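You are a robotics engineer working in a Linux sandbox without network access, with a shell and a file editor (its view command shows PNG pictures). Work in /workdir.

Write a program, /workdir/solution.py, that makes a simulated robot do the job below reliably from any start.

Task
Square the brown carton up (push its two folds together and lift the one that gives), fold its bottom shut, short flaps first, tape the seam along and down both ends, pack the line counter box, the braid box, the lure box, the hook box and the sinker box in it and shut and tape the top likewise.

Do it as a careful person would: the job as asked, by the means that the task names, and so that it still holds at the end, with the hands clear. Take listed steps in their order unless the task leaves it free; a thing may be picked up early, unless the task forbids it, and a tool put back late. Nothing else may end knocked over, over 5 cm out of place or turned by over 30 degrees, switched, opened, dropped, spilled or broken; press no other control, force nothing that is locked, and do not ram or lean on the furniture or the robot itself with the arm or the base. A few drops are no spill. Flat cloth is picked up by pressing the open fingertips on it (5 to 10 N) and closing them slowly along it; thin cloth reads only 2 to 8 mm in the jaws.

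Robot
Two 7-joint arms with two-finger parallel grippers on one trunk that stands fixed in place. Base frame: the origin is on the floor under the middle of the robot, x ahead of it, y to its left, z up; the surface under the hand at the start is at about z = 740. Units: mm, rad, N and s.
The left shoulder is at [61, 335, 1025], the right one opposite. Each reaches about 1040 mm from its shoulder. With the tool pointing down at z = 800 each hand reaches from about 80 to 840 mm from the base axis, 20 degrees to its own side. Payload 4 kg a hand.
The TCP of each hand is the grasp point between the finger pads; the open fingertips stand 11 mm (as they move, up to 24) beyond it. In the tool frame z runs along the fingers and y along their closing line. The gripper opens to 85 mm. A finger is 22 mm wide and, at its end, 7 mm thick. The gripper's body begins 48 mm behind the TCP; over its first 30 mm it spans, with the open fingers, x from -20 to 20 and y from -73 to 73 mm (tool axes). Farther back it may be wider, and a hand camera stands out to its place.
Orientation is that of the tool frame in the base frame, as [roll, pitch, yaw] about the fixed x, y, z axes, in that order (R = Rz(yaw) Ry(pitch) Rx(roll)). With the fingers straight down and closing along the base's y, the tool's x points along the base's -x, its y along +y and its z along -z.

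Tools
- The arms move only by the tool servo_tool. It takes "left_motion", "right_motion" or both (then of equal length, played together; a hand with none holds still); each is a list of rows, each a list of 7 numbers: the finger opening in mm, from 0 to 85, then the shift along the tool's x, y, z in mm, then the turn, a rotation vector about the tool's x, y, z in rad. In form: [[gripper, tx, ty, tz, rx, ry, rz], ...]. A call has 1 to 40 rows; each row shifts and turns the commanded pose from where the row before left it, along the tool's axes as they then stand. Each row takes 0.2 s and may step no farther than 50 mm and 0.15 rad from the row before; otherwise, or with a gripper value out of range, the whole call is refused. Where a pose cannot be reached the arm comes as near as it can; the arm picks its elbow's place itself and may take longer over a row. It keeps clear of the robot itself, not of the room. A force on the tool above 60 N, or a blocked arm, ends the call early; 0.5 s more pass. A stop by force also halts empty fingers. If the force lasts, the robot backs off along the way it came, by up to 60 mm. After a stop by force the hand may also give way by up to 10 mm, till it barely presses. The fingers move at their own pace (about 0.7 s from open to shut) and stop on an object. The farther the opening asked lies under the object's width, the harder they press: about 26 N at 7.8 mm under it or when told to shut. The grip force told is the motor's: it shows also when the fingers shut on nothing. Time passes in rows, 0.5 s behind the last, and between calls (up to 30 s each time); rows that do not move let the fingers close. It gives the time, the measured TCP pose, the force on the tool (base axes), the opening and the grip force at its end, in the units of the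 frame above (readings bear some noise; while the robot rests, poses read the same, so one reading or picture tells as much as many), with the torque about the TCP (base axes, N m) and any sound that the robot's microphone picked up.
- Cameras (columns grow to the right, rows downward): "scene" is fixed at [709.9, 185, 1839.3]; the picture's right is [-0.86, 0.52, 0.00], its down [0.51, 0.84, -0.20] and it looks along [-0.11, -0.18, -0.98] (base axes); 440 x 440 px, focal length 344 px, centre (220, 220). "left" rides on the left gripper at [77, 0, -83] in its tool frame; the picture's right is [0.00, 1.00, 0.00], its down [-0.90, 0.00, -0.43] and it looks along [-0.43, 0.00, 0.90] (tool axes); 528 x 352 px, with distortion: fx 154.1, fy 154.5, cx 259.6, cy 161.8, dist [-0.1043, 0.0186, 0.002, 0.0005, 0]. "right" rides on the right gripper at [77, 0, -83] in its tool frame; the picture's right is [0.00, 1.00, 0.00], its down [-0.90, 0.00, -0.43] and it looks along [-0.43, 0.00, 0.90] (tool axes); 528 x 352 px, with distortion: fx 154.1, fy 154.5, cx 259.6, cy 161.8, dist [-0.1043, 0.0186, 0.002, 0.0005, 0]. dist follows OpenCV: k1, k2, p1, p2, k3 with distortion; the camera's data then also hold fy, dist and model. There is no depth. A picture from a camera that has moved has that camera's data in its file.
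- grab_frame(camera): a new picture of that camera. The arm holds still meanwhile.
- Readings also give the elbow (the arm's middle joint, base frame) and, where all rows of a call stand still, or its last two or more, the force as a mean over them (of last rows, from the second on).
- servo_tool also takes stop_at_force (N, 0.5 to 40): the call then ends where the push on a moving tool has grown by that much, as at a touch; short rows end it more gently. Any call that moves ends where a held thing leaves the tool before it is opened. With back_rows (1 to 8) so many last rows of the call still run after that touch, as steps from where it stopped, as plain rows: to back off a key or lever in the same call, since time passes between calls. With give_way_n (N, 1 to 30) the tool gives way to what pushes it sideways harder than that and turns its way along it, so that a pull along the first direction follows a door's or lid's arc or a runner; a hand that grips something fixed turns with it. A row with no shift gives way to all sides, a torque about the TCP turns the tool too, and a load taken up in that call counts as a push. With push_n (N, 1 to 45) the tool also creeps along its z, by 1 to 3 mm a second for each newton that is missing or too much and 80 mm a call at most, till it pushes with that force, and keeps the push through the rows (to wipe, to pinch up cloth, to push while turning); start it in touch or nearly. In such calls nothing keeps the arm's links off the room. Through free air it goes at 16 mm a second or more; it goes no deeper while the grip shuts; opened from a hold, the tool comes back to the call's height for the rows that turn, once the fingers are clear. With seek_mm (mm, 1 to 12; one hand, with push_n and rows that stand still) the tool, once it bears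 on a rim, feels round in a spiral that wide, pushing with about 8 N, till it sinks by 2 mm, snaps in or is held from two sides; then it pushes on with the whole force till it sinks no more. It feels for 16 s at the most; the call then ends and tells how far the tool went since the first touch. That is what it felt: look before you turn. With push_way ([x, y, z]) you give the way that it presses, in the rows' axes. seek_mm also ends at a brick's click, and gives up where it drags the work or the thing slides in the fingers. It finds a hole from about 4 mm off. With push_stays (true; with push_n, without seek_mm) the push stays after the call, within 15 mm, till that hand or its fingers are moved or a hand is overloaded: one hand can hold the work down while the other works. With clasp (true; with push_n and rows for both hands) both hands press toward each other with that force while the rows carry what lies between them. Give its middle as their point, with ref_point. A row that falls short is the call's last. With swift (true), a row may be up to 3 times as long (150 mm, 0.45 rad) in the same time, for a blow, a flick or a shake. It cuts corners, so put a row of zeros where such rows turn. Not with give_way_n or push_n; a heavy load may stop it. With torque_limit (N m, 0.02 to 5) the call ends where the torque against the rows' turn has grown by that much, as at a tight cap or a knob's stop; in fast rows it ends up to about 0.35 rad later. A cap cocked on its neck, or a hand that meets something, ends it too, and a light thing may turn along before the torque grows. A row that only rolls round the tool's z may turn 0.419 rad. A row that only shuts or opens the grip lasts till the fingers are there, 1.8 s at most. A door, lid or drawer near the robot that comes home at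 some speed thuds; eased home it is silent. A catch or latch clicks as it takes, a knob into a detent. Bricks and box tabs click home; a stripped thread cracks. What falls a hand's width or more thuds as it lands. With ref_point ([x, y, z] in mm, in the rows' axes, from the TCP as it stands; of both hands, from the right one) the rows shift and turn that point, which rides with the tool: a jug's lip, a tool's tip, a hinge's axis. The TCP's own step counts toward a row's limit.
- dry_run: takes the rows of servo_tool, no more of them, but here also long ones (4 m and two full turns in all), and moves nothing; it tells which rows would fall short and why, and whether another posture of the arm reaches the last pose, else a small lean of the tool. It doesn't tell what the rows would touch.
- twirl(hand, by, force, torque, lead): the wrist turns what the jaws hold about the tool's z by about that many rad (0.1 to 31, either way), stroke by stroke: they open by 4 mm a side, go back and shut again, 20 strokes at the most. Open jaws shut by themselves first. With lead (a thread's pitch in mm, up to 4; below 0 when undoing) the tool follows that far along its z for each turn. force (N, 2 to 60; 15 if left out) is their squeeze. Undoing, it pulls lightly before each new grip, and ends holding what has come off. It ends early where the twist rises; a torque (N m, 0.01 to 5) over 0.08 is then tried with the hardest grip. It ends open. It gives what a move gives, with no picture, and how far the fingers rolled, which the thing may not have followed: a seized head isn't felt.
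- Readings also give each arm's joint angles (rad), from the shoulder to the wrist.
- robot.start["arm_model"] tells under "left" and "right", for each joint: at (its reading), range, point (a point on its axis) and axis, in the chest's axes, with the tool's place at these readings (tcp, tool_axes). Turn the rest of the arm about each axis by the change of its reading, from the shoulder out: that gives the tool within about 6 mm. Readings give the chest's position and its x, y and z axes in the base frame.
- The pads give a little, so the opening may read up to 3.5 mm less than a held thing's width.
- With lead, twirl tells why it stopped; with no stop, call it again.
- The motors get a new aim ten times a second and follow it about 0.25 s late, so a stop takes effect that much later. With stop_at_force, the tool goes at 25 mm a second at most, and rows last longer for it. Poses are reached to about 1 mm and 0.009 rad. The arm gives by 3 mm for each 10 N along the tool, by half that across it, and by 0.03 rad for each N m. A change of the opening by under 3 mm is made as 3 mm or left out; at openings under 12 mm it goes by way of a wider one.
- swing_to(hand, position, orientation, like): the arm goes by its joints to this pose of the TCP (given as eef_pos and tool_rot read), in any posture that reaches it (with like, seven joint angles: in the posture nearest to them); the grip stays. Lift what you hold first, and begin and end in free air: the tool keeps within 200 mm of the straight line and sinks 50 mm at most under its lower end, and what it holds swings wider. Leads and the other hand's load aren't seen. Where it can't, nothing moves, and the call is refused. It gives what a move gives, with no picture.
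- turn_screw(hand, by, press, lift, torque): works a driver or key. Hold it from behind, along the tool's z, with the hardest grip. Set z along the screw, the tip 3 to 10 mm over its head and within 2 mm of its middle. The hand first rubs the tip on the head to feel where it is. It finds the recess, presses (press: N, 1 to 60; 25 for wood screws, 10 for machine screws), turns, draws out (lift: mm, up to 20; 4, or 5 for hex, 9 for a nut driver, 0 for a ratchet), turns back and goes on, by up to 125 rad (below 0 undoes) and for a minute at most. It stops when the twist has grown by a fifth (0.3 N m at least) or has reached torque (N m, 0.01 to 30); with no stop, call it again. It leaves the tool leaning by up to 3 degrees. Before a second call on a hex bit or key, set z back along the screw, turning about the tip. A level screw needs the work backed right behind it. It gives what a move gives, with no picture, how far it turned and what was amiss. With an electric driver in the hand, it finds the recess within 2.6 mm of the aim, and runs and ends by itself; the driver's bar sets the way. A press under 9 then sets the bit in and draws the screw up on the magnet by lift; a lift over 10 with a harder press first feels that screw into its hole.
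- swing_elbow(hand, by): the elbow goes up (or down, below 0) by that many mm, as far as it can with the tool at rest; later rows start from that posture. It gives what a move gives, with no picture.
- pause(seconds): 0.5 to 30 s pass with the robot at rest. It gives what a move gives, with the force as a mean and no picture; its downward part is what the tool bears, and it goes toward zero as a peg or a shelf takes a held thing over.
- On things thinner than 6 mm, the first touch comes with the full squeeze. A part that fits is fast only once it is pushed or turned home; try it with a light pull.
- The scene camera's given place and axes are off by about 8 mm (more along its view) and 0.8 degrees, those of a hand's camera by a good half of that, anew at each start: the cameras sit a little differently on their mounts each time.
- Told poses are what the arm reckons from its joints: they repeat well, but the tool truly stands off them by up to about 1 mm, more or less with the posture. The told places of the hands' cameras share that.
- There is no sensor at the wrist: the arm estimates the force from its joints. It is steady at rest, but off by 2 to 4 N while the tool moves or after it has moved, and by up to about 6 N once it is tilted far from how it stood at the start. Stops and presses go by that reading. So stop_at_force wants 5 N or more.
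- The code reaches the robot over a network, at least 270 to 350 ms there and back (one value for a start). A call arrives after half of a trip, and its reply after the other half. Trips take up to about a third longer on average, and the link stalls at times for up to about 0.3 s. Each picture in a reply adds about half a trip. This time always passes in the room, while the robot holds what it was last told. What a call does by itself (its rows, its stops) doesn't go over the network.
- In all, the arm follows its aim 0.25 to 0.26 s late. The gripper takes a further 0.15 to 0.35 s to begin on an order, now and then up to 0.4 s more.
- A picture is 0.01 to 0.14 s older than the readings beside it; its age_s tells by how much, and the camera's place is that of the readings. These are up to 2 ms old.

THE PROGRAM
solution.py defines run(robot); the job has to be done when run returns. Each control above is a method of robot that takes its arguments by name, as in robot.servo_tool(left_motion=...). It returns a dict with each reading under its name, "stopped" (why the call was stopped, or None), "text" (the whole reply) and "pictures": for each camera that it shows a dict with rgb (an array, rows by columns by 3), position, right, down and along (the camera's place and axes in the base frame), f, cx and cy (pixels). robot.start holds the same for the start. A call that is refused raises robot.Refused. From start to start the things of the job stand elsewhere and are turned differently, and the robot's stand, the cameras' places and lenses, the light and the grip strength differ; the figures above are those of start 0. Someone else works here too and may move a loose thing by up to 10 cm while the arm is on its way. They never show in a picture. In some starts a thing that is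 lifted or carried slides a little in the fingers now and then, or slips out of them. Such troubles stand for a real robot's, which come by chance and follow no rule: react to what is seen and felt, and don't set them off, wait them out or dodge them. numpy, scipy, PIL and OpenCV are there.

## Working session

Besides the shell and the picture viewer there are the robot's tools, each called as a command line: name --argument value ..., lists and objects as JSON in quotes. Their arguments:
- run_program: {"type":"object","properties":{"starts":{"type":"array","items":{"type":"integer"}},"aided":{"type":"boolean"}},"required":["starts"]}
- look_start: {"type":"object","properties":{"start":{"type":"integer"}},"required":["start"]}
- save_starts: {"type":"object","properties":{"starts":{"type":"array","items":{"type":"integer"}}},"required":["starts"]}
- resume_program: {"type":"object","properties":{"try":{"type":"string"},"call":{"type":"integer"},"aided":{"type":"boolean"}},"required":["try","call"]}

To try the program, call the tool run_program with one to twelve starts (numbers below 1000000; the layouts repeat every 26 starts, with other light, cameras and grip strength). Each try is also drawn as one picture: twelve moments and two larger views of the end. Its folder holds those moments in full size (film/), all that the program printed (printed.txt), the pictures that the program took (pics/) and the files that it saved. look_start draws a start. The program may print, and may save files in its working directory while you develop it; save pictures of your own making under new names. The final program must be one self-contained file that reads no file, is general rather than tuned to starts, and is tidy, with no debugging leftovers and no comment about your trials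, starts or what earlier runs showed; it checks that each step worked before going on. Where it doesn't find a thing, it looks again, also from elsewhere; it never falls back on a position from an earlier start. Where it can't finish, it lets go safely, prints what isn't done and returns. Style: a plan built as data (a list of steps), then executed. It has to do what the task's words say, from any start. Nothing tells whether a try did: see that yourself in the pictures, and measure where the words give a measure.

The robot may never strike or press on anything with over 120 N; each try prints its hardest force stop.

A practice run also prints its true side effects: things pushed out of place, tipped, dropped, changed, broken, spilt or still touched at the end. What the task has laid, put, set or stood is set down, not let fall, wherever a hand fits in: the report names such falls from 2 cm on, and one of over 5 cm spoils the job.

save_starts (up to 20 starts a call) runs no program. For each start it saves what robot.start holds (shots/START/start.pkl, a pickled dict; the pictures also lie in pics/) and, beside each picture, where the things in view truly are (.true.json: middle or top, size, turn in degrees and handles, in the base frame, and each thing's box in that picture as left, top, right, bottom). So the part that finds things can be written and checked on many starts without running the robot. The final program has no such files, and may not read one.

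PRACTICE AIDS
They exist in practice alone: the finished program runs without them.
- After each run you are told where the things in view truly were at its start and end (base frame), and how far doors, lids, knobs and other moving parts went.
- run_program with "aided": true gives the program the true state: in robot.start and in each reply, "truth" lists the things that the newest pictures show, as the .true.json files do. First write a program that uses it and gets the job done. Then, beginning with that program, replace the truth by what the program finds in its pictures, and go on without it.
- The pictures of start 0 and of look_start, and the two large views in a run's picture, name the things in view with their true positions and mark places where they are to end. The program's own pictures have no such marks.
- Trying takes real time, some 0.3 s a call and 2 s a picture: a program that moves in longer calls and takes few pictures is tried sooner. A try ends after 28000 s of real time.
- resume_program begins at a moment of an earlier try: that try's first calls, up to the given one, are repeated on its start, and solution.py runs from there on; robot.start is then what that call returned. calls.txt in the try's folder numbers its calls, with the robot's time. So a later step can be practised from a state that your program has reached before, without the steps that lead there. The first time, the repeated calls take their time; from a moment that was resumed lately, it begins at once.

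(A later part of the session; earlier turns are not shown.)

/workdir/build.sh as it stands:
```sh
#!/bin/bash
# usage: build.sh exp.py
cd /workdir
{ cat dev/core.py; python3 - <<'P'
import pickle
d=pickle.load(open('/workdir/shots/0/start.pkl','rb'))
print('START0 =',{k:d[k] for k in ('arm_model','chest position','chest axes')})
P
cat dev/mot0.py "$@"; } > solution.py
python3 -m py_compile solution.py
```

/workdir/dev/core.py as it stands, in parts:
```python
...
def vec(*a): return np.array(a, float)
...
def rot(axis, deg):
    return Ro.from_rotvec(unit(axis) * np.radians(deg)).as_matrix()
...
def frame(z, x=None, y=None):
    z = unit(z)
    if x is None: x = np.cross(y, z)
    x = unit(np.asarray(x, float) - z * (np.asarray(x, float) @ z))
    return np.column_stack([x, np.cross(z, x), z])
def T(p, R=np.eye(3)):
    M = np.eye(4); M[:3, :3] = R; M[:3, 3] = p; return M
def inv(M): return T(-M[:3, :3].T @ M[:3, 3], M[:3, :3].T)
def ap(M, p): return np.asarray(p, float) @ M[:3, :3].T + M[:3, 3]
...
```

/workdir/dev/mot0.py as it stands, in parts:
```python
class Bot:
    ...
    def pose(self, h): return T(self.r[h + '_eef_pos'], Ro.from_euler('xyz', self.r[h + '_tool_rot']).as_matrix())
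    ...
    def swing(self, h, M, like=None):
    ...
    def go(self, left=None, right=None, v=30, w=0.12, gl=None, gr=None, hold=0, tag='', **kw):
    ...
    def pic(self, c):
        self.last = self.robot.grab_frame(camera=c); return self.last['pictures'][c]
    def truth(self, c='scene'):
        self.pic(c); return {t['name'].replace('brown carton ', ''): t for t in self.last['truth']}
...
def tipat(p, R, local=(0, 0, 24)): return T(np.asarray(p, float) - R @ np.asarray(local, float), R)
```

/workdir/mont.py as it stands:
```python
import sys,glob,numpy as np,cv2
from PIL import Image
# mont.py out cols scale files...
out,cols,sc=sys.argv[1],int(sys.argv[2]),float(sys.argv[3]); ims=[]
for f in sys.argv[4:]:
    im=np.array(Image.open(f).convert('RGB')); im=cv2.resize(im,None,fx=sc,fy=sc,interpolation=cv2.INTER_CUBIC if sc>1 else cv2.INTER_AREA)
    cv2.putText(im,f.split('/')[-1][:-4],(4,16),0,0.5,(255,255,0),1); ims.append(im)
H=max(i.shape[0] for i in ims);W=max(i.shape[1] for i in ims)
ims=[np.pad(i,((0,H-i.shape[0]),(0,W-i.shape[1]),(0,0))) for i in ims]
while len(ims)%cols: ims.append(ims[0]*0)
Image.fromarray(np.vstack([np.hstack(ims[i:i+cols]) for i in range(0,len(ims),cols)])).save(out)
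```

run_program --starts '[3,4,9,23,5,20]' --aided true

```text
start 3: the program ran to its end; ended at 37 s after 23 calls; force stops 0; side effects: pc carton is still touched; pc carton right is still touched; pc carton back is still touched; pc carton left is still touched; picture: runs/010_start3/film.png
truly, at the start (base frame, mm): line counter box middle [485.0, -221.0, 760.0], turned -37.0 degrees; brown carton inside top [535.0, 264.0, 818.0], turned -135.0 degrees; braid box middle [423.0, -109.0, 758.0], turned -115.0 degrees; lure box middle [678.0, -30.0, 754.0], turned -95.0 degrees; hook box middle [344.0, -64.0, 752.0], turned -113.0 degrees; sinker box middle [293.0, 20.0, 754.0], turned -136.0 degrees; brown carton left bottom flap middle [532.0, 317.0, 748.0], turned to 0.0 degrees (shut 90.0, open 0.0); brown carton front bottom flap middle [504.0, 295.0, 742.0], turned to 0.0 degrees (shut 90.0, open 0.0); brown carton left wall middle [592.0, 257.0, 748.0], turned to 2.0 degrees (shut 90.0, open 0.0); brown carton back top flap middle [523.0, 63.0, 751.0], turned to 0.0 degrees (shut 90.0, open 0.0); brown carton back wall middle [460.0, 126.0, 751.0], turned to 178.0 degrees (shut 90.0, open 0.0); brown carton left top flap middle [651.0, 196.0, 748.0], turned to 0.0 degrees (shut 90.0, open 0.0); brown carton back bottom flap middle [398.0, 189.0, 751.0], turned to 0.0 degrees (shut 90.0, open 0.0); brown carton front top flap middle [629.0, 169.0, 742.0], turned to 0.0 degrees (shut 90.0, open 0.0)
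truly, at the end (base frame, mm): line counter box middle [485.0, -221.0, 760.0], turned -37.0 degrees; brown carton inside top [535.0, 268.0, 822.0], turned -134.0 degrees; braid box middle [423.0, -109.0, 758.0], turned -115.0 degrees; lure box middle [678.0, -30.0, 754.0], turned -95.0 degrees; hook box middle [344.0, -64.0, 752.0], turned -113.0 degrees; sinker box middle [293.0, 20.0, 754.0], turned -136.0 degrees; brown carton left wall middle [593.0, 264.0, 755.0], turned to 3.5 degrees (shut 90.0, open 0.0); brown carton right wall middle [439.0, 107.0, 744.0], turned to 3.5 degrees (shut 90.0, open 0.0); brown carton left bottom flap middle [532.0, 324.0, 755.0], turned to 0.0 degrees (shut 90.0, open 0.0); brown carton back wall middle [464.0, 132.0, 753.0], turned to 176.5 degrees (shut 90.0, open 0.0); brown carton right bottom flap middle [378.0, 166.0, 744.0], turned to -0.0 degrees (shut 90.0, open 0.0); brown carton right top flap middle [500.0, 48.0, 744.0], turned to 0.0 degrees (shut 90.0, open 0.0); brown carton left top flap middle [654.0, 205.0, 755.0], turned to 0.0 degrees (shut 90.0, open 0.0); brown carton back bottom flap middle [400.0, 194.0, 753.0], turned to 0.0 degrees (shut 90.0, open 0.0); brown carton back top flap middle [527.0, 70.0, 753.0], turned to 0.0 degrees (shut 90.0, open 0.0); brown carton front bottom flap middle [505.0, 301.0, 746.0], turned to -0.0 degrees (shut 90.0, open 0.0)
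truly, parts that move: brown carton left bottom flap turns from 90 (shut) to 0 (open) degrees: 0 at the start, 0 to 0 on the way, 0 at the end; brown carton front bottom flap turns from 90 (shut) to 0 (open) degrees: 0 at the start, 0 to 0 on the way, -0 at the end; brown carton left wall turns from 90 (shut) to 0 (open) degrees: 2 at the start, 2 to 3.5 on the way, 3.5 at the end; brown carton back top flap turns from 90 (shut) to 0 (open) degrees: 0 at the start, 0 to 0 on the way, 0 at the end; brown carton back wall turns from 90 (shut) to 0 (open) degrees: 178 at the start, 176.5 to 178 on the way, 176.5 at the end; brown carton left top flap turns from 90 (shut) to 0 (open) degrees: 0 at the start, 0 to 0 on the way, 0 at the end; brown carton back bottom flap turns from 90 (shut) to 0 (open) degrees: 0 at the start, 0 to 0 on the way, 0 at the end; brown carton front top flap turns from 90 (shut) to 0 (open) degrees: 0 at the start, 0 to 0 on the way, 0 at the end
start bbf=0 btf=0 bw=178 fbf=0 ftf=0 lbf=0 ltf=0 lw=2 in [535.0, 264.0, 818.0] -135.0
VARIANT 0
swing left [ 0.02  0.8   0.03  1.08 -0.03  1.26 -0.77] [ 0.03  0.8   0.06  1.08 -0.04  1.25 -0.76] (np.float64(0.3722456694730432), np.float64(0.0034525301618168417))
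swing right [ 0.31  0.74 -0.96  1.58  0.64  1.17  2.52] [ 0.32  0.74 -0.96  1.58  0.65  1.17  2.51] (np.float64(0.43335660926345076), np.float64(0.00547068498141273))
0 l [374.   4.] F [ 9. -1.] r [5. 1.] F [-12.   3.] bw [5. 8.] 178 lw [225.  10.] 2
1 l [375.   4.] F [11.  0.] r [5. 1.] F [-17.   4.] bw [5. 8.] 178 lw [225.  10.] 2
2 l [375.   5.] F [18.  0.] r [6. 1.] F [-22.   6.] bw [5. 8.] 178 lw [225.  11.] 2
3 l [375.   6.] F [21.  1.] r [6. 1.] F [-28.   7.] bw [5. 8.] 177 lw [225.  12.] 3
4 l [376.   7.] F [24.  0.] r [6. 1.] F [-32.   9.] bw [5. 8.] 177 lw [226.  13.] 3
5 l [376.   8.] F [28. -0.] r [6. 1.] F [-37.  11.] bw [6. 8.] 177 lw [226.  14.] 3
6 l [376.   9.] F [33. -0.] r [6. 1.] F [-38.  12.] bw [6. 8.] 177 lw [226.  15.] 3
7 l [376.  10.] F [37.  0.] r [6. 1.] F [-40.  12.] bw [6. 8.] 176 lw [226.  16.] 4

start 4: the program ran to its end; ended at 49 s after 23 calls; force stops 0; side effects: pc carton is still touched; pc carton back is still touched; pc carton left is still touched; picture: runs/010_start4/film.png
truly, at the start (base frame, mm): line counter box middle [513.0, -251.0, 760.0], turned 64.0 degrees; brown carton inside top [619.0, 230.0, 818.0], turned -135.0 degrees; braid box middle [497.0, -80.0, 758.0], turned -42.0 degrees; lure box middle [428.0, -128.0, 754.0], turned 106.0 degrees; hook box middle [606.0, -115.0, 752.0], turned -115.0 degrees; sinker box middle [336.0, 93.0, 754.0], turned 129.0 degrees; brown carton left bottom flap middle [615.0, 283.0, 748.0], turned to 0.0 degrees (shut 90.0, open 0.0); brown carton front bottom flap middle [588.0, 261.0, 742.0], turned to 0.0 degrees (shut 90.0, open 0.0); brown carton back bottom flap middle [482.0, 155.0, 751.0], turned to 0.0 degrees (shut 90.0, open 0.0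); brown carton left wall middle [675.0, 223.0, 748.0], turned to 2.0 degrees (shut 90.0, open 0.0); brown carton back wall middle [545.0, 92.0, 751.0], turned to 178.0 degrees (shut 90.0, open 0.0); brown carton left top flap middle [735.0, 163.0, 748.0], turned to 0.0 degrees (shut 90.0, open 0.0); brown carton front top flap middle [713.0, 135.0, 742.0], turned to 0.0 degrees (shut 90.0, open 0.0); brown carton back top flap middle [607.0, 29.0, 751.0], turned to 0.0 degrees (shut 90.0, open 0.0)
truly, at the end (base frame, mm): line counter box middle [513.0, -251.0, 760.0], turned 64.0 degrees; brown carton inside top [620.0, 236.0, 823.0], turned -134.0 degrees; braid box middle [497.0, -80.0, 758.0], turned -42.0 degrees; lure box middle [428.0, -128.0, 754.0], turned 106.0 degrees; hook box middle [606.0, -115.0, 752.0], turned -115.0 degrees; sinker box middle [336.0, 93.0, 754.0], turned 129.0 degrees; brown carton right wall middle [525.0, 74.0, 743.0], turned to 3.5 degrees (shut 90.0, open 0.0); brown carton left wall middle [678.0, 232.0, 756.0], turned to 3.5 degrees (shut 90.0, open 0.0); brown carton back wall middle [550.0, 99.0, 753.0], turned to 176.5 degrees (shut 90.0, open 0.0); brown carton right bottom flap middle [464.0, 133.0, 743.0], turned to -0.0 degrees (shut 90.0, open 0.0); brown carton left bottom flap middle [617.0, 291.0, 756.0], turned to 0.0 degrees (shut 90.0, open 0.0); brown carton right top flap middle [587.0, 15.0, 743.0], turned to 0.0 degrees (shut 90.0, open 0.0); brown carton left top flap middle [739.0, 173.0, 756.0], turned to 0.0 degrees (shut 90.0, open 0.0); brown carton back bottom flap middle [486.0, 161.0, 753.0], turned to 0.0 degrees (shut 90.0, open 0.0); brown carton back top flap middle [614.0, 37.0, 753.0],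 turned to 0.0 degrees (shut 90.0, open 0.0); brown carton front bottom flap middle [590.0, 269.0, 746.0], turned to -0.0 degrees (shut 90.0, open 0.0)
truly, parts that move: brown carton left bottom flap turns from 90 (shut) to 0 (open) degrees: 0 at the start, 0 to 0 on the way, 0 at the end; brown carton front bottom flap turns from 90 (shut) to 0 (open) degrees: 0 at the start, 0 to 0 on the way, -0 at the end; brown carton back bottom flap turns from 90 (shut) to 0 (open) degrees: 0 at the start, 0 to 0 on the way, 0 at the end; brown carton left wall turns from 90 (shut) to 0 (open) degrees: 2 at the start, 2 to 3.5 on the way, 3.5 at the end; brown carton back wall turns from 90 (shut) to 0 (open) degrees: 178 at the start, 176.5 to 178 on the way, 176.5 at the end; brown carton left top flap turns from 90 (shut) to 0 (open) degrees: 0 at the start, 0 to 0 on the way, 0 at the end; brown carton front top flap turns from 90 (shut) to 0 (open) degrees: 0 at the start, 0 to 0 on the way, 0 at the end; brown carton back top flap turns from 90 (shut) to 0 (open) degrees: 0 at the start, 0 to 0 on the way, 0 at the end
start bbf=0 btf=0 bw=178 fbf=0 ftf=0 lbf=0 ltf=0 lw=2 in [619.0, 230.0, 818.0] -135.0
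VARIANT 1
swing left [ 0.11  1.09  0.3   0.49 -0.26  1.58 -0.76] [ 0.1   1.09  0.27  0.49 -0.24  1.58 -0.76] (np.float64(0.6451918450693871), np.float64(0.004251262001182813))
swing right [ 1.21  0.73  0.91  1.49  2.54 -1.21  0.57] [ 1.2   0.73  0.89  1.49  2.56 -1.2   0.56] (np.float64(0.2489485174218222), np.float64(0.0011785369798279284))
0 l [377.   4.] F [15.  1.] r [4. 1.] F [-18.   4.] bw [7. 7.] 178 lw [226.  10.] 2
1 l [377.   5.] F [19.  1.] r [4. 1.] F [-23.   6.] bw [7. 7.] 178 lw [227.  10.] 2
2 l [378.   6.] F [23.  2.] r [4. 1.] F [-27.   7.] bw [8. 7.] 178 lw [227.  12.] 2
3 l [378.   7.] F [27.  1.] r [5. 1.] F [-33.   9.] bw [8. 7.] 177 lw [227.  13.] 3
4 l [378.   8.] F [31.  2.] r [5. 1.] F [-36.  10.] bw [8. 7.] 177 lw [228.  13.] 3
5 l [379.   9.] F [33.  1.] r [5. 1.] F [-37.  10.] bw [8. 7.] 177 lw [228.  15.] 3
6 l [379.  10.] F [37.  2.] r [5. 1.] F [-38.   9.] bw [8. 7.] 176 lw [228.  16.] 4
7 l [379.  10.] F [39.  2.] r [5. 1.] F [-39.   8.] bw [8. 7.] 176 lw [228.  16.] 4

start 9: the program ran to its end; ended at 33 s after 15 calls; force stops 0; side effects: pc carton back is still touched; pc carton left is still touched; picture: runs/010_start9/film.png
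truly, at the start (base frame, mm): line counter box middle [534.0, -229.0, 760.0], turned 41.0 degrees; brown carton inside top [577.0, 243.0, 818.0], turned -141.0 degrees; braid box middle [651.0, -24.0, 758.0], turned 134.0 degrees; lure box middle [387.0, -92.0, 754.0], turned -119.0 degrees; hook box middle [347.0, -26.0, 752.0], turned 43.0 degrees; sinker box middle [445.0, -155.0, 754.0], turned 170.0 degrees; brown carton back bottom flap middle [433.0, 183.0, 751.0], turned to 0.0 degrees (shut 90.0, open 0.0); brown carton front bottom flap middle [549.0, 277.0, 742.0], turned to 0.0 degrees (shut 90.0, open 0.0); brown carton left bottom flap middle [579.0, 296.0, 748.0], turned to 0.0 degrees (shut 90.0, open 0.0); brown carton back wall middle [489.0, 114.0, 751.0], turned to 178.0 degrees (shut 90.0, open 0.0); brown carton left wall middle [632.0, 230.0, 748.0], turned to 2.0 degrees (shut 90.0, open 0.0); brown carton back top flap middle [545.0, 45.0, 751.0], turned to 0.0 degrees (shut 90.0, open 0.0); brown carton front top flap middle [661.0, 139.0, 742.0], turned to 0.0 degrees (shut 90.0, open 0.0); brown carton left top flap middle [686.0, 164.0, 748.0], turned to 0.0 degrees (shut 90.0, open 0.0)
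truly, at the end (base frame, mm): line counter box middle [534.0, -229.0, 760.0], turned 41.0 degrees; brown carton inside top [577.0, 249.0, 821.0], turned -140.0 degrees; braid box middle [651.0, -24.0, 758.0], turned 134.0 degrees; lure box middle [387.0, -92.0, 754.0], turned -119.0 degrees; hook box middle [347.0, -26.0, 752.0], turned 43.0 degrees; sinker box middle [445.0, -155.0, 754.0], turned 170.0 degrees; brown carton left wall middle [637.0, 240.0, 771.0], turned to 16.7 degrees (shut 90.0, open 0.0); brown carton right wall middle [466.0, 99.0, 761.0], turned to 16.7 degrees (shut 90.0, open 0.0); brown carton back wall middle [496.0, 124.0, 788.0], turned to 163.3 degrees (shut 90.0, open 0.0); brown carton left top flap middle [691.0, 175.0, 771.0], turned to -0.0 degrees (shut 90.0, open 0.0); brown carton left bottom flap middle [582.0, 306.0, 771.0], turned to -0.0 degrees (shut 90.0, open 0.0); brown carton right bottom flap middle [412.0, 165.0, 761.0], turned to -0.0 degrees (shut 90.0, open 0.0); brown carton right top flap middle [521.0, 34.0, 761.0], turned to -0.0 degrees (shut 90.0, open 0.0); brown carton back bottom flap middle [439.0, 192.0, 788.0], turned to -0.0 degrees (shut 90.0, open 0.0); brown carton back top flap middle [552.0, 55.0, 788.0], turned to -0.0 degrees (shut 90.0, open 0.0); brown carton front top flap middle [664.0, 148.0, 745.0], turned to -0.0 degrees (shut 90.0, open 0.0)
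truly, parts that move: brown carton back bottom flap turns from 90 (shut) to 0 (open) degrees: 0 at the start, 0 to 0 on the way, -0 at the end; brown carton front bottom flap turns from 90 (shut) to 0 (open) degrees: 0 at the start, 0 to 0 on the way, -0 at the end; brown carton left bottom flap turns from 90 (shut) to 0 (open) degrees: 0 at the start, 0 to 0 on the way, -0 at the end; brown carton back wall turns from 90 (shut) to 0 (open) degrees: 178 at the start, 163.3 to 178 on the way, 163.3 at the end; brown carton left wall turns from 90 (shut) to 0 (open) degrees: 2 at the start, 2 to 16.7 on the way, 16.7 at the end; brown carton back top flap turns from 90 (shut) to 0 (open) degrees: 0 at the start, 0 to 0 on the way, -0 at the end; brown carton front top flap turns from 90 (shut) to 0 (open) degrees: 0 at the start, 0 to 0 on the way, -0 at the end; brown carton left top flap turns from 90 (shut) to 0 (open) degrees: 0 at the start, 0 to 0 on the way, -0 at the end
start bbf=0 btf=0 bw=178 fbf=0 ftf=0 lbf=0 ltf=0 lw=2 in [577.0, 243.0, 818.0] -141.0
VARIANT 2
swing left [ 0.08  0.94  0.08  0.79 -0.07  1.41 -0.7 ] [ 0.09  0.95  0.1   0.79 -0.08  1.41 -0.69] (np.float64(0.4187989434762404), np.float64(0.002676994967530687))
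swing right [ 0.39  0.68 -0.74  1.55  0.49  1.11  2.58] [ 0.39  0.68 -0.76  1.55  0.51  1.12  2.56] (np.float64(0.5743925591000869), np.float64(0.007014062845481354))
0 l [377.   4.] F [15. -2.] r [ 4. 38.] F [-12.  -1.] bw [ 9. 43.] 178 lw [227.  25.] 2
1 l [378.   4.] F [20. -1.] r [ 5. 37.] F [-18.  -1.] bw [ 9. 43.] 178 lw [228.  25.] 2
2 l [378.   5.] F [24. -2.] r [ 6. 37.] F [-22.  -1.] bw [10. 42.] 178 lw [229.  26.] 2
3 l [377.   7.] F [27. -0.] r [ 8. 38.] F [-26.   5.] bw [11. 43.] 163 lw [231.  49.] 17

start 23: the program ran to its end; ended at 46 s after 19 calls; force stops 0; side effects: pc carton is still touched; pc carton back is still touched; pc carton left is still touched; picture: runs/010_start23/film.png
truly, at the start (base frame, mm): line counter box middle [520.0, -219.0, 760.0], turned -72.0 degrees; brown carton inside top [556.0, 258.0, 818.0], turned -126.0 degrees; braid box middle [432.0, -148.0, 758.0], turned -115.0 degrees; lure box middle [482.0, -59.0, 754.0], turned -25.0 degrees; hook box middle [340.0, -43.0, 752.0], turned -119.0 degrees; sinker box middle [332.0, 56.0, 754.0], turned 35.0 degrees; brown carton left bottom flap middle [544.0, 310.0, 748.0], turned to 0.0 degrees (shut 90.0, open 0.0); brown carton front bottom flap middle [520.0, 284.0, 742.0], turned to 0.0 degrees (shut 90.0, open 0.0); brown carton left wall middle [613.0, 259.0, 748.0], turned to 2.0 degrees (shut 90.0, open 0.0); brown carton left top flap middle [681.0, 209.0, 748.0], turned to 0.0 degrees (shut 90.0, open 0.0); brown carton back bottom flap middle [431.0, 163.0, 751.0], turned to 0.0 degrees (shut 90.0, open 0.0); brown carton front top flap middle [663.0, 179.0, 742.0], turned to 0.0 degrees (shut 90.0, open 0.0); brown carton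 back wall middle [503.0, 111.0, 751.0], turned to 178.0 degrees (shut 90.0, open 0.0); brown carton back top flap middle [574.0, 58.0, 751.0], turned to 0.0 degrees (shut 90.0, open 0.0); carton leaflet middle [831.0, -236.0, 825.0], turned -137.0 degrees
truly, at the end (base frame, mm): line counter box middle [520.0, -219.0, 760.0], turned -72.0 degrees; brown carton inside top [546.0, 249.0, 844.0], turned -125.0 degrees; braid box middle [432.0, -148.0, 758.0], turned -115.0 degrees; lure box middle [482.0, -59.0, 754.0], turned -25.0 degrees; hook box middle [340.0, -43.0, 752.0], turned -119.0 degrees; sinker box middle [332.0, 56.0, 754.0], turned 35.0 degrees; brown carton left wall middle [611.0, 264.0, 803.0], turned to 15.9 degrees (shut 90.0, open 0.0); brown carton right wall middle [488.0, 90.0, 743.0], turned to 15.9 degrees (shut 90.0, open 0.0); brown carton back wall middle [506.0, 116.0, 777.0], turned to 164.1 degrees (shut 90.0, open 0.0); brown carton left top flap middle [680.0, 214.0, 803.0], turned to -0.0 degrees (shut 90.0, open 0.0); brown carton left bottom flap middle [542.0, 313.0, 803.0], turned to -0.0 degrees (shut 90.0, open 0.0); brown carton right bottom flap middle [419.0, 140.0, 744.0], turned to 0.5 degrees (shut 90.0, open 0.0); brown carton right top flap middle [557.0, 41.0, 744.0], turned to -0.0 degrees (shut 90.0, open 0.0); brown carton back bottom flap middle [433.0, 167.0, 776.0], turned to -0.0 degrees (shut 90.0, open 0.0); brown carton back top flap middle [578.0, 64.0, 777.0], turned to -0.0 degrees (shut 90.0, open 0.0); brown carton front top flap middle [666.0, 187.0, 770.0], turned to -0.0 degrees (shut 90.0, open 0.0)
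truly, parts that move: brown carton left bottom flap turns from 90 (shut) to 0 (open) degrees: 0 at the start, 0 to 0 on the way, -0 at the end; brown carton front bottom flap turns from 90 (shut) to 0 (open) degrees: 0 at the start, 0 to 0 on the way, -0 at the end; brown carton left wall turns from 90 (shut) to 0 (open) degrees: 2 at the start, 2 to 15.9 on the way, 15.9 at the end; brown carton left top flap turns from 90 (shut) to 0 (open) degrees: 0 at the start, 0 to 0 on the way, -0 at the end; brown carton back bottom flap turns from 90 (shut) to 0 (open) degrees: 0 at the start, 0 to 0 on the way, -0 at the end; brown carton front top flap turns from 90 (shut) to 0 (open) degrees: 0 at the start, 0 to 0 on the way, -0 at the end; brown carton back wall turns from 90 (shut) to 0 (open) degrees: 178 at the start, 164.1 to 178 on the way, 164.1 at the end; brown carton back top flap turns from 90 (shut) to 0 (open) degrees: 0 at the start, 0 to 0 on the way, -0 at the end
start bbf=0 btf=0 bw=178 fbf=0 ftf=0 lbf=0 ltf=0 lw=2 in [556.0, 258.0, 818.0] -126.0
VARIANT 3
swing left [-0.01  0.83  0.04  1.03 -0.03  1.28 -0.9 ] [-0.01  0.83  0.04  1.03 -0.03  1.28 -0.9 ] (np.float64(0.6634317377484349), np.float64(0.004368113467274755))
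swing right [ 1.14  0.63  0.65  1.55 -0.41  1.1  -2.59] [ 1.14  0.63  0.66  1.55 -0.41  1.11 -2.58] (np.float64(0.30543472225005425), np.float64(0.005768319716180905))
0 l [374.  52.] F [ 7. -0.] r [6. 0.] F [-12.   2.] bw [7. 7.] 178 lw [225.  38.] 2
1 l [374.  53.] F [11.  0.] r [6. 0.] F [-16.   4.] bw [8. 7.] 178 lw [225.  39.] 2
2 l [374.  53.] F [15.  0.] r [6. 0.] F [-19.   3.] bw [8. 7.] 178 lw [225.  39.] 2
3 l [374.  55.] F [19.  0.] r [7. 0.] F [-25.   7.] bw [8. 7.] 178 lw [225.  40.] 2
4 l [374.  56.] F [23.  1.] r [7. 0.] F [-31.  10.] bw [8. 7.] 178 lw [225.  40.] 2
5 l [372.  57.] F [25.  3.] r [ 8. -0.] F [-34.  10.] bw [9. 7.] 164 lw [223.  63.] 16

start 5: the program ran to its end; ended at 39 s after 15 calls; force stops 0; side effects: pc carton is still touched; pc carton right is still touched; pc carton back is still touched; pc carton left is still touched; picture: runs/010_start5/film.png
truly, at the start (base frame, mm): line counter box middle [491.0, -165.0, 760.0], turned -22.0 degrees; brown carton inside top [608.0, 260.0, 818.0], turned -117.0 degrees; braid box middle [612.0, -109.0, 758.0], turned -58.0 degrees; lure box middle [459.0, -55.0, 754.0], turned -132.0 degrees; hook box middle [386.0, -27.0, 752.0], turned -150.0 degrees; sinker box middle [311.0, 44.0, 754.0], turned -143.0 degrees; brown carton front bottom flap middle [568.0, 281.0, 742.0], turned to 0.0 degrees (shut 90.0, open 0.0); brown carton left bottom flap middle [588.0, 310.0, 748.0], turned to 0.0 degrees (shut 90.0, open 0.0); brown carton back bottom flap middle [499.0, 148.0, 751.0], turned to 0.0 degrees (shut 90.0, open 0.0); brown carton left wall middle [663.0, 271.0, 748.0], turned to 2.0 degrees (shut 90.0, open 0.0); brown carton back wall middle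 [578.0, 107.0, 751.0], turned to 178.0 degrees (shut 90.0, open 0.0); brown carton back top flap middle [657.0, 66.0, 751.0], turned to 0.0 degrees (shut 90.0, open 0.0); brown carton left top flap middle [739.0, 232.0, 748.0], turned to 0.0 degrees (shut 90.0, open 0.0); brown carton front top flap middle [726.0, 199.0, 742.0], turned to 0.0 degrees (shut 90.0, open 0.0)
truly, at the end (base frame, mm): line counter box middle [491.0, -165.0, 760.0], turned -22.0 degrees; brown carton inside top [604.0, 259.0, 830.0], turned -116.0 degrees; braid box middle [612.0, -109.0, 758.0], turned -58.0 degrees; lure box middle [459.0, -55.0, 754.0], turned -132.0 degrees; hook box middle [386.0, -27.0, 752.0], turned -150.0 degrees; sinker box middle [311.0, 44.0, 754.0], turned -143.0 degrees; brown carton left wall middle [663.0, 278.0, 779.0], turned to 13.8 degrees (shut 90.0, open 0.0); brown carton right wall middle [565.0, 82.0, 752.0], turned to 13.8 degrees (shut 90.0, open 0.0); brown carton left top flap middle [739.0, 240.0, 779.0], turned to -0.0 degrees (shut 90.0, open 0.0); brown carton back wall middle [581.0, 113.0, 777.0], turned to 166.2 degrees (shut 90.0, open 0.0); brown carton right top flap middle [641.0, 44.0, 752.0], turned to -0.0 degrees (shut 90.0, open 0.0); brown carton left bottom flap middle [587.0, 316.0, 779.0], turned to -0.0 degrees (shut 90.0, open 0.0); brown carton right bottom flap middle [489.0, 120.0, 752.0], turned to -0.0 degrees (shut 90.0, open 0.0); brown carton back top flap middle [660.0, 74.0, 777.0], turned to -0.0 degrees (shut 90.0, open 0.0); brown carton back bottom flap middle [501.0, 153.0, 777.0], turned to -0.0 degrees (shut 90.0, open 0.0); brown carton front top flap middle [727.0, 207.0, 753.0], turned to -0.0 degrees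 (shut 90.0, open 0.0)
truly, parts that move: brown carton front bottom flap turns from 90 (shut) to 0 (open) degrees: 0 at the start, 0 to 0 on the way, -0 at the end; brown carton left bottom flap turns from 90 (shut) to 0 (open) degrees: 0 at the start, 0 to 0 on the way, -0 at the end; brown carton back bottom flap turns from 90 (shut) to 0 (open) degrees: 0 at the start, 0 to 0 on the way, -0 at the end; brown carton left wall turns from 90 (shut) to 0 (open) degrees: 2 at the start, 2 to 13.8 on the way, 13.8 at the end; brown carton back wall turns from 90 (shut) to 0 (open) degrees: 178 at the start, 166.2 to 178 on the way, 166.2 at the end; brown carton back top flap turns from 90 (shut) to 0 (open) degrees: 0 at the start, 0 to 0 on the way, -0 at the end; brown carton left top flap turns from 90 (shut) to 0 (open) degrees: 0 at the start, 0 to 0 on the way, -0 at the end; brown carton front top flap turns from 90 (shut) to 0 (open) degrees: 0 at the start, 0 to 0 on the way, -0 at the end
start bbf=0 btf=0 bw=178 fbf=0 ftf=0 lbf=0 ltf=0 lw=2 in [608.0, 260.0, 818.0] -117.0
VARIANT 4
swing left [-0.02  0.94  0.09  0.8  -0.08  1.4  -1.01] [-0.01  0.94  0.12  0.8  -0.1   1.41 -1.  ] (np.float64(0.7800647143438361), np.float64(0.003442373228882559))
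swing right [ 0.79  0.72  0.35  1.28 -0.25  1.18 -2.47] [ 0.81  0.72  0.38  1.28 -0.27  1.2  -2.45] (np.float64(0.3382770053443946), np.float64(0.007516184715354098))
0 l [375.  23.] F [ 9. -1.] r [ 5. 19.] F [-9. -3.] bw [ 5. 26.] 178 lw [225.  28.] 2
1 l [375.  23.] F [14. -1.] r [ 6. 18.] F [-13.  -2.] bw [ 6. 25.] 178 lw [226.  28.] 2
2 l [376.  24.] F [17. -1.] r [ 7. 17.] F [-18.  -1.] bw [ 6. 24.] 178 lw [226.  28.] 2
3 l [375.  25.] F [19.  0.] r [ 8. 16.] F [-21.   0.] bw [ 8. 24.] 166 lw [226.  47.] 14

start 20: the program ran to its end; ended at 56 s after 23 calls; force stops 0; side effects: pc carton back is still touched; pc carton left is still touched; picture: runs/010_start20/film.png
truly, at the start (base frame, mm): line counter box middle [509.0, -200.0, 760.0], turned -169.0 degrees; brown carton inside top [631.0, 177.0, 818.0], turned -128.0 degrees; braid box middle [463.0, -115.0, 758.0], turned -142.0 degrees; lure box middle [400.0, -64.0, 754.0], turned -141.0 degrees; hook box middle [308.0, -52.0, 752.0], turned -41.0 degrees; sinker box middle [326.0, 43.0, 754.0], turned -110.0 degrees; brown carton left bottom flap middle [621.0, 229.0, 748.0], turned to 0.0 degrees (shut 90.0, open 0.0); brown carton front bottom flap middle [596.0, 204.0, 742.0], turned to 0.0 degrees (shut 90.0, open 0.0); brown carton left wall middle [688.0, 178.0, 748.0], turned to 2.0 degrees (shut 90.0, open 0.0); brown carton back bottom flap middle [505.0, 85.0, 751.0], turned to 0.0 degrees (shut 90.0, open 0.0); brown carton left top flap middle [755.0, 126.0, 748.0], turned to 0.0 degrees (shut 90.0, open 0.0); brown carton back wall middle [575.0, 31.0, 751.0], turned to 178.0 degrees (shut 90.0, open 0.0); brown carton front top flap middle [737.0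, 96.0, 742.0], turned to 0.0 degrees (shut 90.0, open 0.0); brown carton back top flap middle [646.0, -23.0, 751.0], turned to 0.0 degrees (shut 90.0, open 0.0)
truly, at the end (base frame, mm): line counter box middle [509.0, -200.0, 760.0], turned -169.0 degrees; brown carton inside top [623.0, 172.0, 857.0], turned -127.0 degrees; braid box middle [463.0, -115.0, 758.0], turned -142.0 degrees; lure box middle [400.0, -64.0, 754.0], turned -141.0 degrees; hook box middle [308.0, -52.0, 752.0], turned -41.0 degrees; sinker box middle [326.0, 43.0, 754.0], turned -110.0 degrees; brown carton left wall middle [686.0, 183.0, 793.0], turned to 2.0 degrees (shut 90.0, open 0.0); brown carton right wall middle [557.0, 8.0, 755.0], turned to 2.0 degrees (shut 90.0, open 0.0); brown carton left top flap middle [754.0, 132.0, 793.0], turned to 0.0 degrees (shut 90.0, open 0.0); brown carton left bottom flap middle [618.0, 233.0, 793.0], turned to 0.0 degrees (shut 90.0, open 0.0); brown carton right bottom flap middle [489.0, 59.0, 755.0], turned to -0.0 degrees (shut 90.0, open 0.0); brown carton back wall middle [577.0, 36.0, 767.0], turned to 178.0 degrees (shut 90.0, open 0.0); brown carton right top flap middle [625.0, -42.0, 754.0], turned to -0.0 degrees (shut 90.0, open 0.0); brown carton back bottom flap middle [506.0, 89.0, 767.0], turned to 0.0 degrees (shut 90.0, open 0.0); brown carton front top flap middle [737.0, 103.0, 781.0], turned to 0.0 degrees (shut 90.0, open 0.0); brown carton front bottom flap middle [595.0, 209.0, 781.0], turned to -0.0 degrees (shut 90.0, open 0.0)
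truly, parts that move: brown carton left bottom flap turns from 90 (shut) to 0 (open) degrees: 0 at the start, 0 to 0 on the way, 0 at the end; brown carton front bottom flap turns from 90 (shut) to 0 (open) degrees: 0 at the start, 0 to 0 on the way, -0 at the end; brown carton left wall turns from 90 (shut) to 0 (open) degrees: 2 at the start, 2 to 2 on the way, 2 at the end; brown carton back bottom flap turns from 90 (shut) to 0 (open) degrees: 0 at the start, 0 to 0 on the way, 0 at the end; brown carton left top flap turns from 90 (shut) to 0 (open) degrees: 0 at the start, 0 to 0 on the way, 0 at the end; brown carton back wall turns from 90 (shut) to 0 (open) degrees: 178 at the start, 178 to 178 on the way, 178 at the end; brown carton front top flap turns from 90 (shut) to 0 (open) degrees: 0 at the start, 0 to 0 on the way, 0 at the end; brown carton back top flap turns from 90 (shut) to 0 (open) degrees: 0 at the start, 0 to 0 on the way, 0 at the end
start bbf=0 btf=0 bw=178 fbf=0 ftf=0 lbf=0 ltf=0 lw=2 in [631.0, 177.0, 818.0] -128.0
VARIANT 5
swing left [ 0.16  1.12  0.29  0.42 -0.26  1.62 -0.95] [ 0.14  1.11  0.22  0.43 -0.2   1.6  -0.96] (np.float64(0.5677488798743217), np.float64(0.006927159234832504))
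swing right [ 0.82  0.61  0.46  1.52 -0.29  1.08 -2.53] [ 0.83  0.61  0.48  1.51 -0.3   1.09 -2.51] (np.float64(0.3301689887935486), np.float64(0.005056295368092721))
0 l [374.  52.] F [ 9. -1.] r [5. 1.] F [-11.   6.] bw [6. 7.] 178 lw [223.  38.] 2
1 l [374.  53.] F [13.  0.] r [6. 1.] F [-15.   7.] bw [6. 7.] 178 lw [224.  39.] 2
2 l [374.  54.] F [16.  1.] r [6. 1.] F [-19.   9.] bw [6. 7.] 178 lw [224.  39.] 2
3 l [374.  55.] F [19.  1.] r [6. 1.] F [-24.  11.] bw [6. 7.] 178 lw [224.  40.] 2
4 l [374.  56.] F [22.  2.] r [6. 1.] F [-29.  13.] bw [6. 7.] 178 lw [224.  40.] 2
5 l [374.  57.] F [26.  3.] r [6. 1.] F [-33.  14.] bw [7. 7.] 178 lw [224.  41.] 2
6 l [374.  57.] F [30.  3.] r [6. 1.] F [-33.  14.] bw [7. 7.] 178 lw [224.  41.] 2
7 l [374.  59.] F [33.  3.] r [6. 1.] F [-35.  14.] bw [7. 7.] 178 lw [224.  42.] 2
```

```bash
cd /workdir
cat >> dev/mot0.py <<'E'
def model_points(al):
    a = np.radians(al); w = vec(-np.cos(a), 0, np.sin(a)); o = vec(np.sin(a), 0, np.cos(a)); P = {}
    for nm, c, h in (('front', vec(110, 0, -1.5), 51), ('back', vec(110, 0, 1.5) + 150 * w, 51), ('right', 75 * w - 1.5 * o, 47), ('left', vec(220, 0, 0) + 75 * w + 1.5 * o, 47)):
        P[nm + ' bottom flap'] = c + h * Y; P[nm + ' top flap'] = c - h * Y
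    P['right wall'] = vec(0, 0, 0); P['back wall'] = 150 * w; P['left wall'] = 150 * w + 220 * X
    return P
def truth_carton(b, cams=('scene',)):
    t = {}
    for c in cams: t.update(b.truth(c))
    al = [t[k]['now'] if k != 'back wall' else 180 - t[k]['now'] for k in t if k.endswith('wall')]
    al = al[0] if al else b.alpha
    b.alpha = al
    P = model_points(al); A, B = [], []
    for k in P:
        if k in t:
            A.append(P[k]); B.append(t[k]['pivot'])
    A, B = np.array(A), np.array(B)
    u, _, vt = np.linalg.svd((B - B.mean(0)).T @ (A - A.mean(0))); R = u @ np.diag([1, 1, np.linalg.det(u @ vt)]) @ vt
    F = T(B.mean(0) - R @ A.mean(0), R)
    fl = {k[0] + k.split()[1][0]: t[k]['now'] for k in sorted(t) if k.endswith('flap')}
    return F, al, fl, np.abs(ap(F, A) - B).max()
def show(b, tag, cams=('scene',)):
    F, al, fl, e = truth_carton(b, cams)
    print(tag, 'c', ap(F, model_points(al)['left wall'] / 2).round(0), 'ex', F[:3, 0].round(2), 'ey', F[:3, 1].round(2), 'al', al, ' '.join(f'{k}={v:.0f}' for k, v in fl.items() if abs(v) > 1), '' if e < 3 else f'fit {e:.0f}')
    return F, al
E
cat > dev/e7.py <<'E'
def run(robot):
    b=Bot(robot)
    F,al=show(b,'start'); C=F@T((-150,0,-3))
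    def near(x,z,lean=0,y=0): return C@tipat((x,y,z),rot(Y,-lean)@frame(-Z,x=-X),(-11,0,20))
    def far(x,z,lean=0): return C@tipat((x,0,z),rot(Y,lean)@frame(-Z,x=X),(-11,0,20))
    def fr(s): print(s,*[f"{h[0]} {ap(inv(C)@b.pose(h),(-11,0,20)).round(0)} F {(C[:3,:3].T@b.r[h+'_force']).round(0)}" for h in ('left','right')])
    b.go(gl=50,gr=50,hold=2)
    b.swing('left',far(385,150)); b.swing('right',near(-8,150))
    b.go(left=far(378,2),right=near(-6,2))
    b.go(left=far(366,2),right=near(10,2),v=4)
    b.go(left=far(366,22),right=near(12,22),v=4)
    b.go(left=far(354,22),right=near(24,22),v=2,hold=2); fr('pop'); show(b,'pop')
    A=[25,35,45,55,65,75]
    b.go(left=[far(372,5)]*6,right=[near(148-150*np.cos(np.radians(a)),150*np.sin(np.radians(a))-5) for a in A],v=8,hold=2); fr('75'); show(b,'75')
    b.go(left=far(372,4),right=near(10,70),v=8)
    b.go(left=[far(380,4),far(400,160)],right=[near(5,70)]*2)
    F,al=show(b,'rest'); C=F@T((-150,0,-3))
    R=frame((0,-np.cos(0.38),-np.sin(0.38)),x=Z)
    def pin(y,z): return C@tipat((245,y,z),R,(-11,0,13))
    b.go(gl=70,gr=0,hold=2)
    b.swing('left',pin(200,120))
    b.go(left=pin(190,30)); b.pic('left')
    b.go(left=[pin(100,12),pin(100,-6)],v=10,hold=2); fr('pin')
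    def push(a):
        a=np.radians(a); z=min(150*np.sin(a)-20,100); x=150-150*np.cos(a) if a<1.4 else 150-(z-3)/np.tan(a)
        return near(x-3,z,10,25)
    b.go(right=[push(a) for a in (45,60,75,90,100,110,120,125)],v=8,hold=2); fr('125'); show(b,'125')
    b.go(right=push(80),v=10); show(b,'rest')
    b.go(right=near(60,200,10))
    b.go(left=[pin(100,15),pin(190,40)]); b.pic('left')
    F,al=show(b,'free')
E
./build.sh dev/e7.py
```

```text
(no output)
```

run_program --starts '[4]' --aided true

```text
start 4: the program ran to its end; ended at 75 s after 27 calls; force stops 0; side effects: none; picture: runs/011_start4/film.png
truly, at the start (base frame, mm): line counter box middle [513.0, -251.0, 760.0], turned 64.0 degrees; brown carton inside top [619.0, 230.0, 818.0], turned -135.0 degrees; braid box middle [497.0, -80.0, 758.0], turned -42.0 degrees; lure box middle [428.0, -128.0, 754.0], turned 106.0 degrees; hook box middle [606.0, -115.0, 752.0], turned -115.0 degrees; sinker box middle [336.0, 93.0, 754.0], turned 129.0 degrees; brown carton left bottom flap middle [615.0, 283.0, 748.0], turned to 0.0 degrees (shut 90.0, open 0.0); brown carton front bottom flap middle [588.0, 261.0, 742.0], turned to 0.0 degrees (shut 90.0, open 0.0); brown carton back bottom flap middle [482.0, 155.0, 751.0], turned to 0.0 degrees (shut 90.0, open 0.0); brown carton left wall middle [675.0, 223.0, 748.0], turned to 2.0 degrees (shut 90.0, open 0.0); brown carton back wall middle [545.0, 92.0, 751.0], turned to 178.0 degrees (shut 90.0, open 0.0); brown carton left top flap middle [735.0, 163.0, 748.0], turned to 0.0 degrees (shut 90.0, open 0.0); brown carton front top flap middle [713.0, 135.0, 742.0], turned to 0.0 degrees (shut 90.0, open 0.0); brown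 carton back top flap middle [607.0, 29.0, 751.0], turned to 0.0 degrees (shut 90.0, open 0.0)
truly, at the end (base frame, mm): brown carton middle [689.0, 276.0, 742.0], turned -128.0 degrees; line counter box middle [513.0, -251.0, 760.0], turned 64.0 degrees; brown carton inside top [654.0, 304.0, 818.0], turned -128.0 degrees; braid box middle [497.0, -80.0, 758.0], turned -42.0 degrees; lure box middle [428.0, -128.0, 754.0], turned 106.0 degrees; hook box middle [606.0, -115.0, 752.0], turned -115.0 degrees; sinker box middle [336.0, 93.0, 754.0], turned 129.0 degrees; brown carton back bottom flap middle [535.0, 225.0, 811.0], turned to -0.0 degrees (shut 90.0, open 0.0); brown carton front bottom flap middle [619.0, 331.0, 742.0], turned to 0.0 degrees (shut 90.0, open 0.0); brown carton right bottom flap middle [511.0, 189.0, 774.0], turned to -1.3 degrees (shut 90.0, open 0.0); brown carton left bottom flap middle [649.0, 363.0, 779.0], turned to -1.3 degrees (shut 90.0, open 0.0); brown carton back wall middle [605.0, 170.0, 811.0], turned to 154.2 degrees (shut 90.0, open 0.0); brown carton right wall middle [578.0, 136.0, 775.0], turned to 25.8 degrees (shut 90.0, open 0.0); brown carton left wall middle [716.0, 310.0, 778.0], turned to 25.8 degrees (shut 90.0, open 0.0); brown carton right top flap middle [645.0, 84.0, 775.0], turned to -0.0 degrees (shut 90.0, open 0.0); brown carton back top flap middle [675.0, 115.0, 811.0], turned to -0.0 degrees (shut 90.0, open 0.0)
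truly, parts that move: brown carton left bottom flap turns from 90 (shut) to 0 (open) degrees: 0 at the start, -1.3 to 0 on the way, -1.3 at the end; brown carton front bottom flap turns from 90 (shut) to 0 (open) degrees: 0 at the start, 0 to 0.5 on the way, 0 at the end; brown carton back bottom flap turns from 90 (shut) to 0 (open) degrees: 0 at the start, 0 to 0 on the way, -0 at the end; brown carton left wall turns from 90 (shut) to 0 (open) degrees: 2 at the start, 2 to 73.1 on the way, 25.8 at the end; brown carton back wall turns from 90 (shut) to 0 (open) degrees: 178 at the start, 106.9 to 178 on the way, 154.2 at the end; brown carton left top flap turns from 90 (shut) to 0 (open) degrees: 0 at the start, 0 to 0 on the way, -0 at the end; brown carton front top flap turns from 90 (shut) to 0 (open) degrees: 0 at the start, 0 to 0.1 on the way, 0.1 at the end; brown carton back top flap turns from 90 (shut) to 0 (open) degrees: 0 at the start, 0 to 0 on the way, -0 at the end
start c [597. 145. 746.] ex [ 0.71  0.71 -0.  ] ey [-0.71  0.71 -0.  ] al 2.0  
swing left [ 0.11  1.09  0.29  0.48 -0.26  1.59 -0.76] [ 0.1   1.09  0.26  0.48 -0.23  1.59 -0.77] (np.float64(0.6462842233304291), np.float64(0.002937751630107362))
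swing right [ 1.21  0.73  0.91  1.49  2.54 -1.21  0.57] [ 1.2   0.72  0.88  1.49  2.56 -1.2   0.56] (np.float64(0.23882807043906784), np.float64(0.004918973751542388))
pop l [376.   5.  28.] F [25. -1.  2.] r [ 7.  0. 15.] F [-30.  -0.   0.]
pop c [601. 151. 766.] ex [0.69 0.71 0.12] ey [-0.72  0.7  -0.  ] al 14.1  
75 l [380.   3.   7.] F [15. -0. -1.] r [103.   0. 140.] F [-16.   0.   3.]
75 c [634. 184. 815.] ex [ 0.7   0.71 -0.  ] ey [-0.71  0.7  -0.  ] al 73.1  
rest c [602. 150. 776.] ex [0.71 0.71 0.  ] ey [-0.71  0.71  0.  ] al 25.5  
swing left [-0.7   0.84  0.05  2.32  1.51 -1.23  0.02] [-0.71  0.84  0.04  2.32  1.51 -1.21  0.02] (np.float64(0.34055149821918124), np.float64(0.006757329160862438))
pin l [245.  92.   1.] F [-1.  1. 21.] r [ 5.  1. 70.] F [-1. -1. -2.]
 t 67.9 stopped in row 20 (left hand): the held thing left the tool; the commanded pose is now the measured one  r: p [535. 100. 874.] e [-55.1 -72.8  15.4] F [-2.  -2.2  1.4] g 0.0 
125 l [255.  95.   1.] F [-2.  1.  6.] r [125.  12. 116.] F [-3. -0.  1.]
125 c [655. 231. 798.] ex [0.62 0.78 0.  ] ey [-0.78  0.62  0.  ] al 46.8 rb=-2 
rest c [653. 233. 793.] ex [0.63 0.78 0.  ] ey [-0.78  0.63 -0.01] al 40.2 rb=-2 
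free c [647. 223. 776.] ex [ 0.62  0.78 -0.  ] ey [-0.78  0.62 -0.  ] al 25.80000000000001 lb=-1 rb=-1
```

```bash
cd /workdir; R=runs/011_start4; cat $R/calls.txt | tail -16 | tr '\n' ';'; python3 mont.py v/a.png 3 1.0 $(ls $R/pics/*left.png | tail -2) $(ls $R/pics/*scene.png | tail -4)
```

```text
12 42.2 s servo_tool;13 44.5 s servo_tool;14 44.9 s grab_frame;15 47.3 s servo_tool;16 57.0 s swing_to;17 58.6 s servo_tool;18 59.0 s grab_frame;19 62.8 s servo_tool;20 67.9 s servo_tool;21 68.2 s grab_frame;22 69.8 s servo_tool;23 70.2 s grab_frame;24 72.0 s servo_tool;25 73.9 s servo_tool;26 74.3 s grab_frame;27 74.8 s grab_frame;
```

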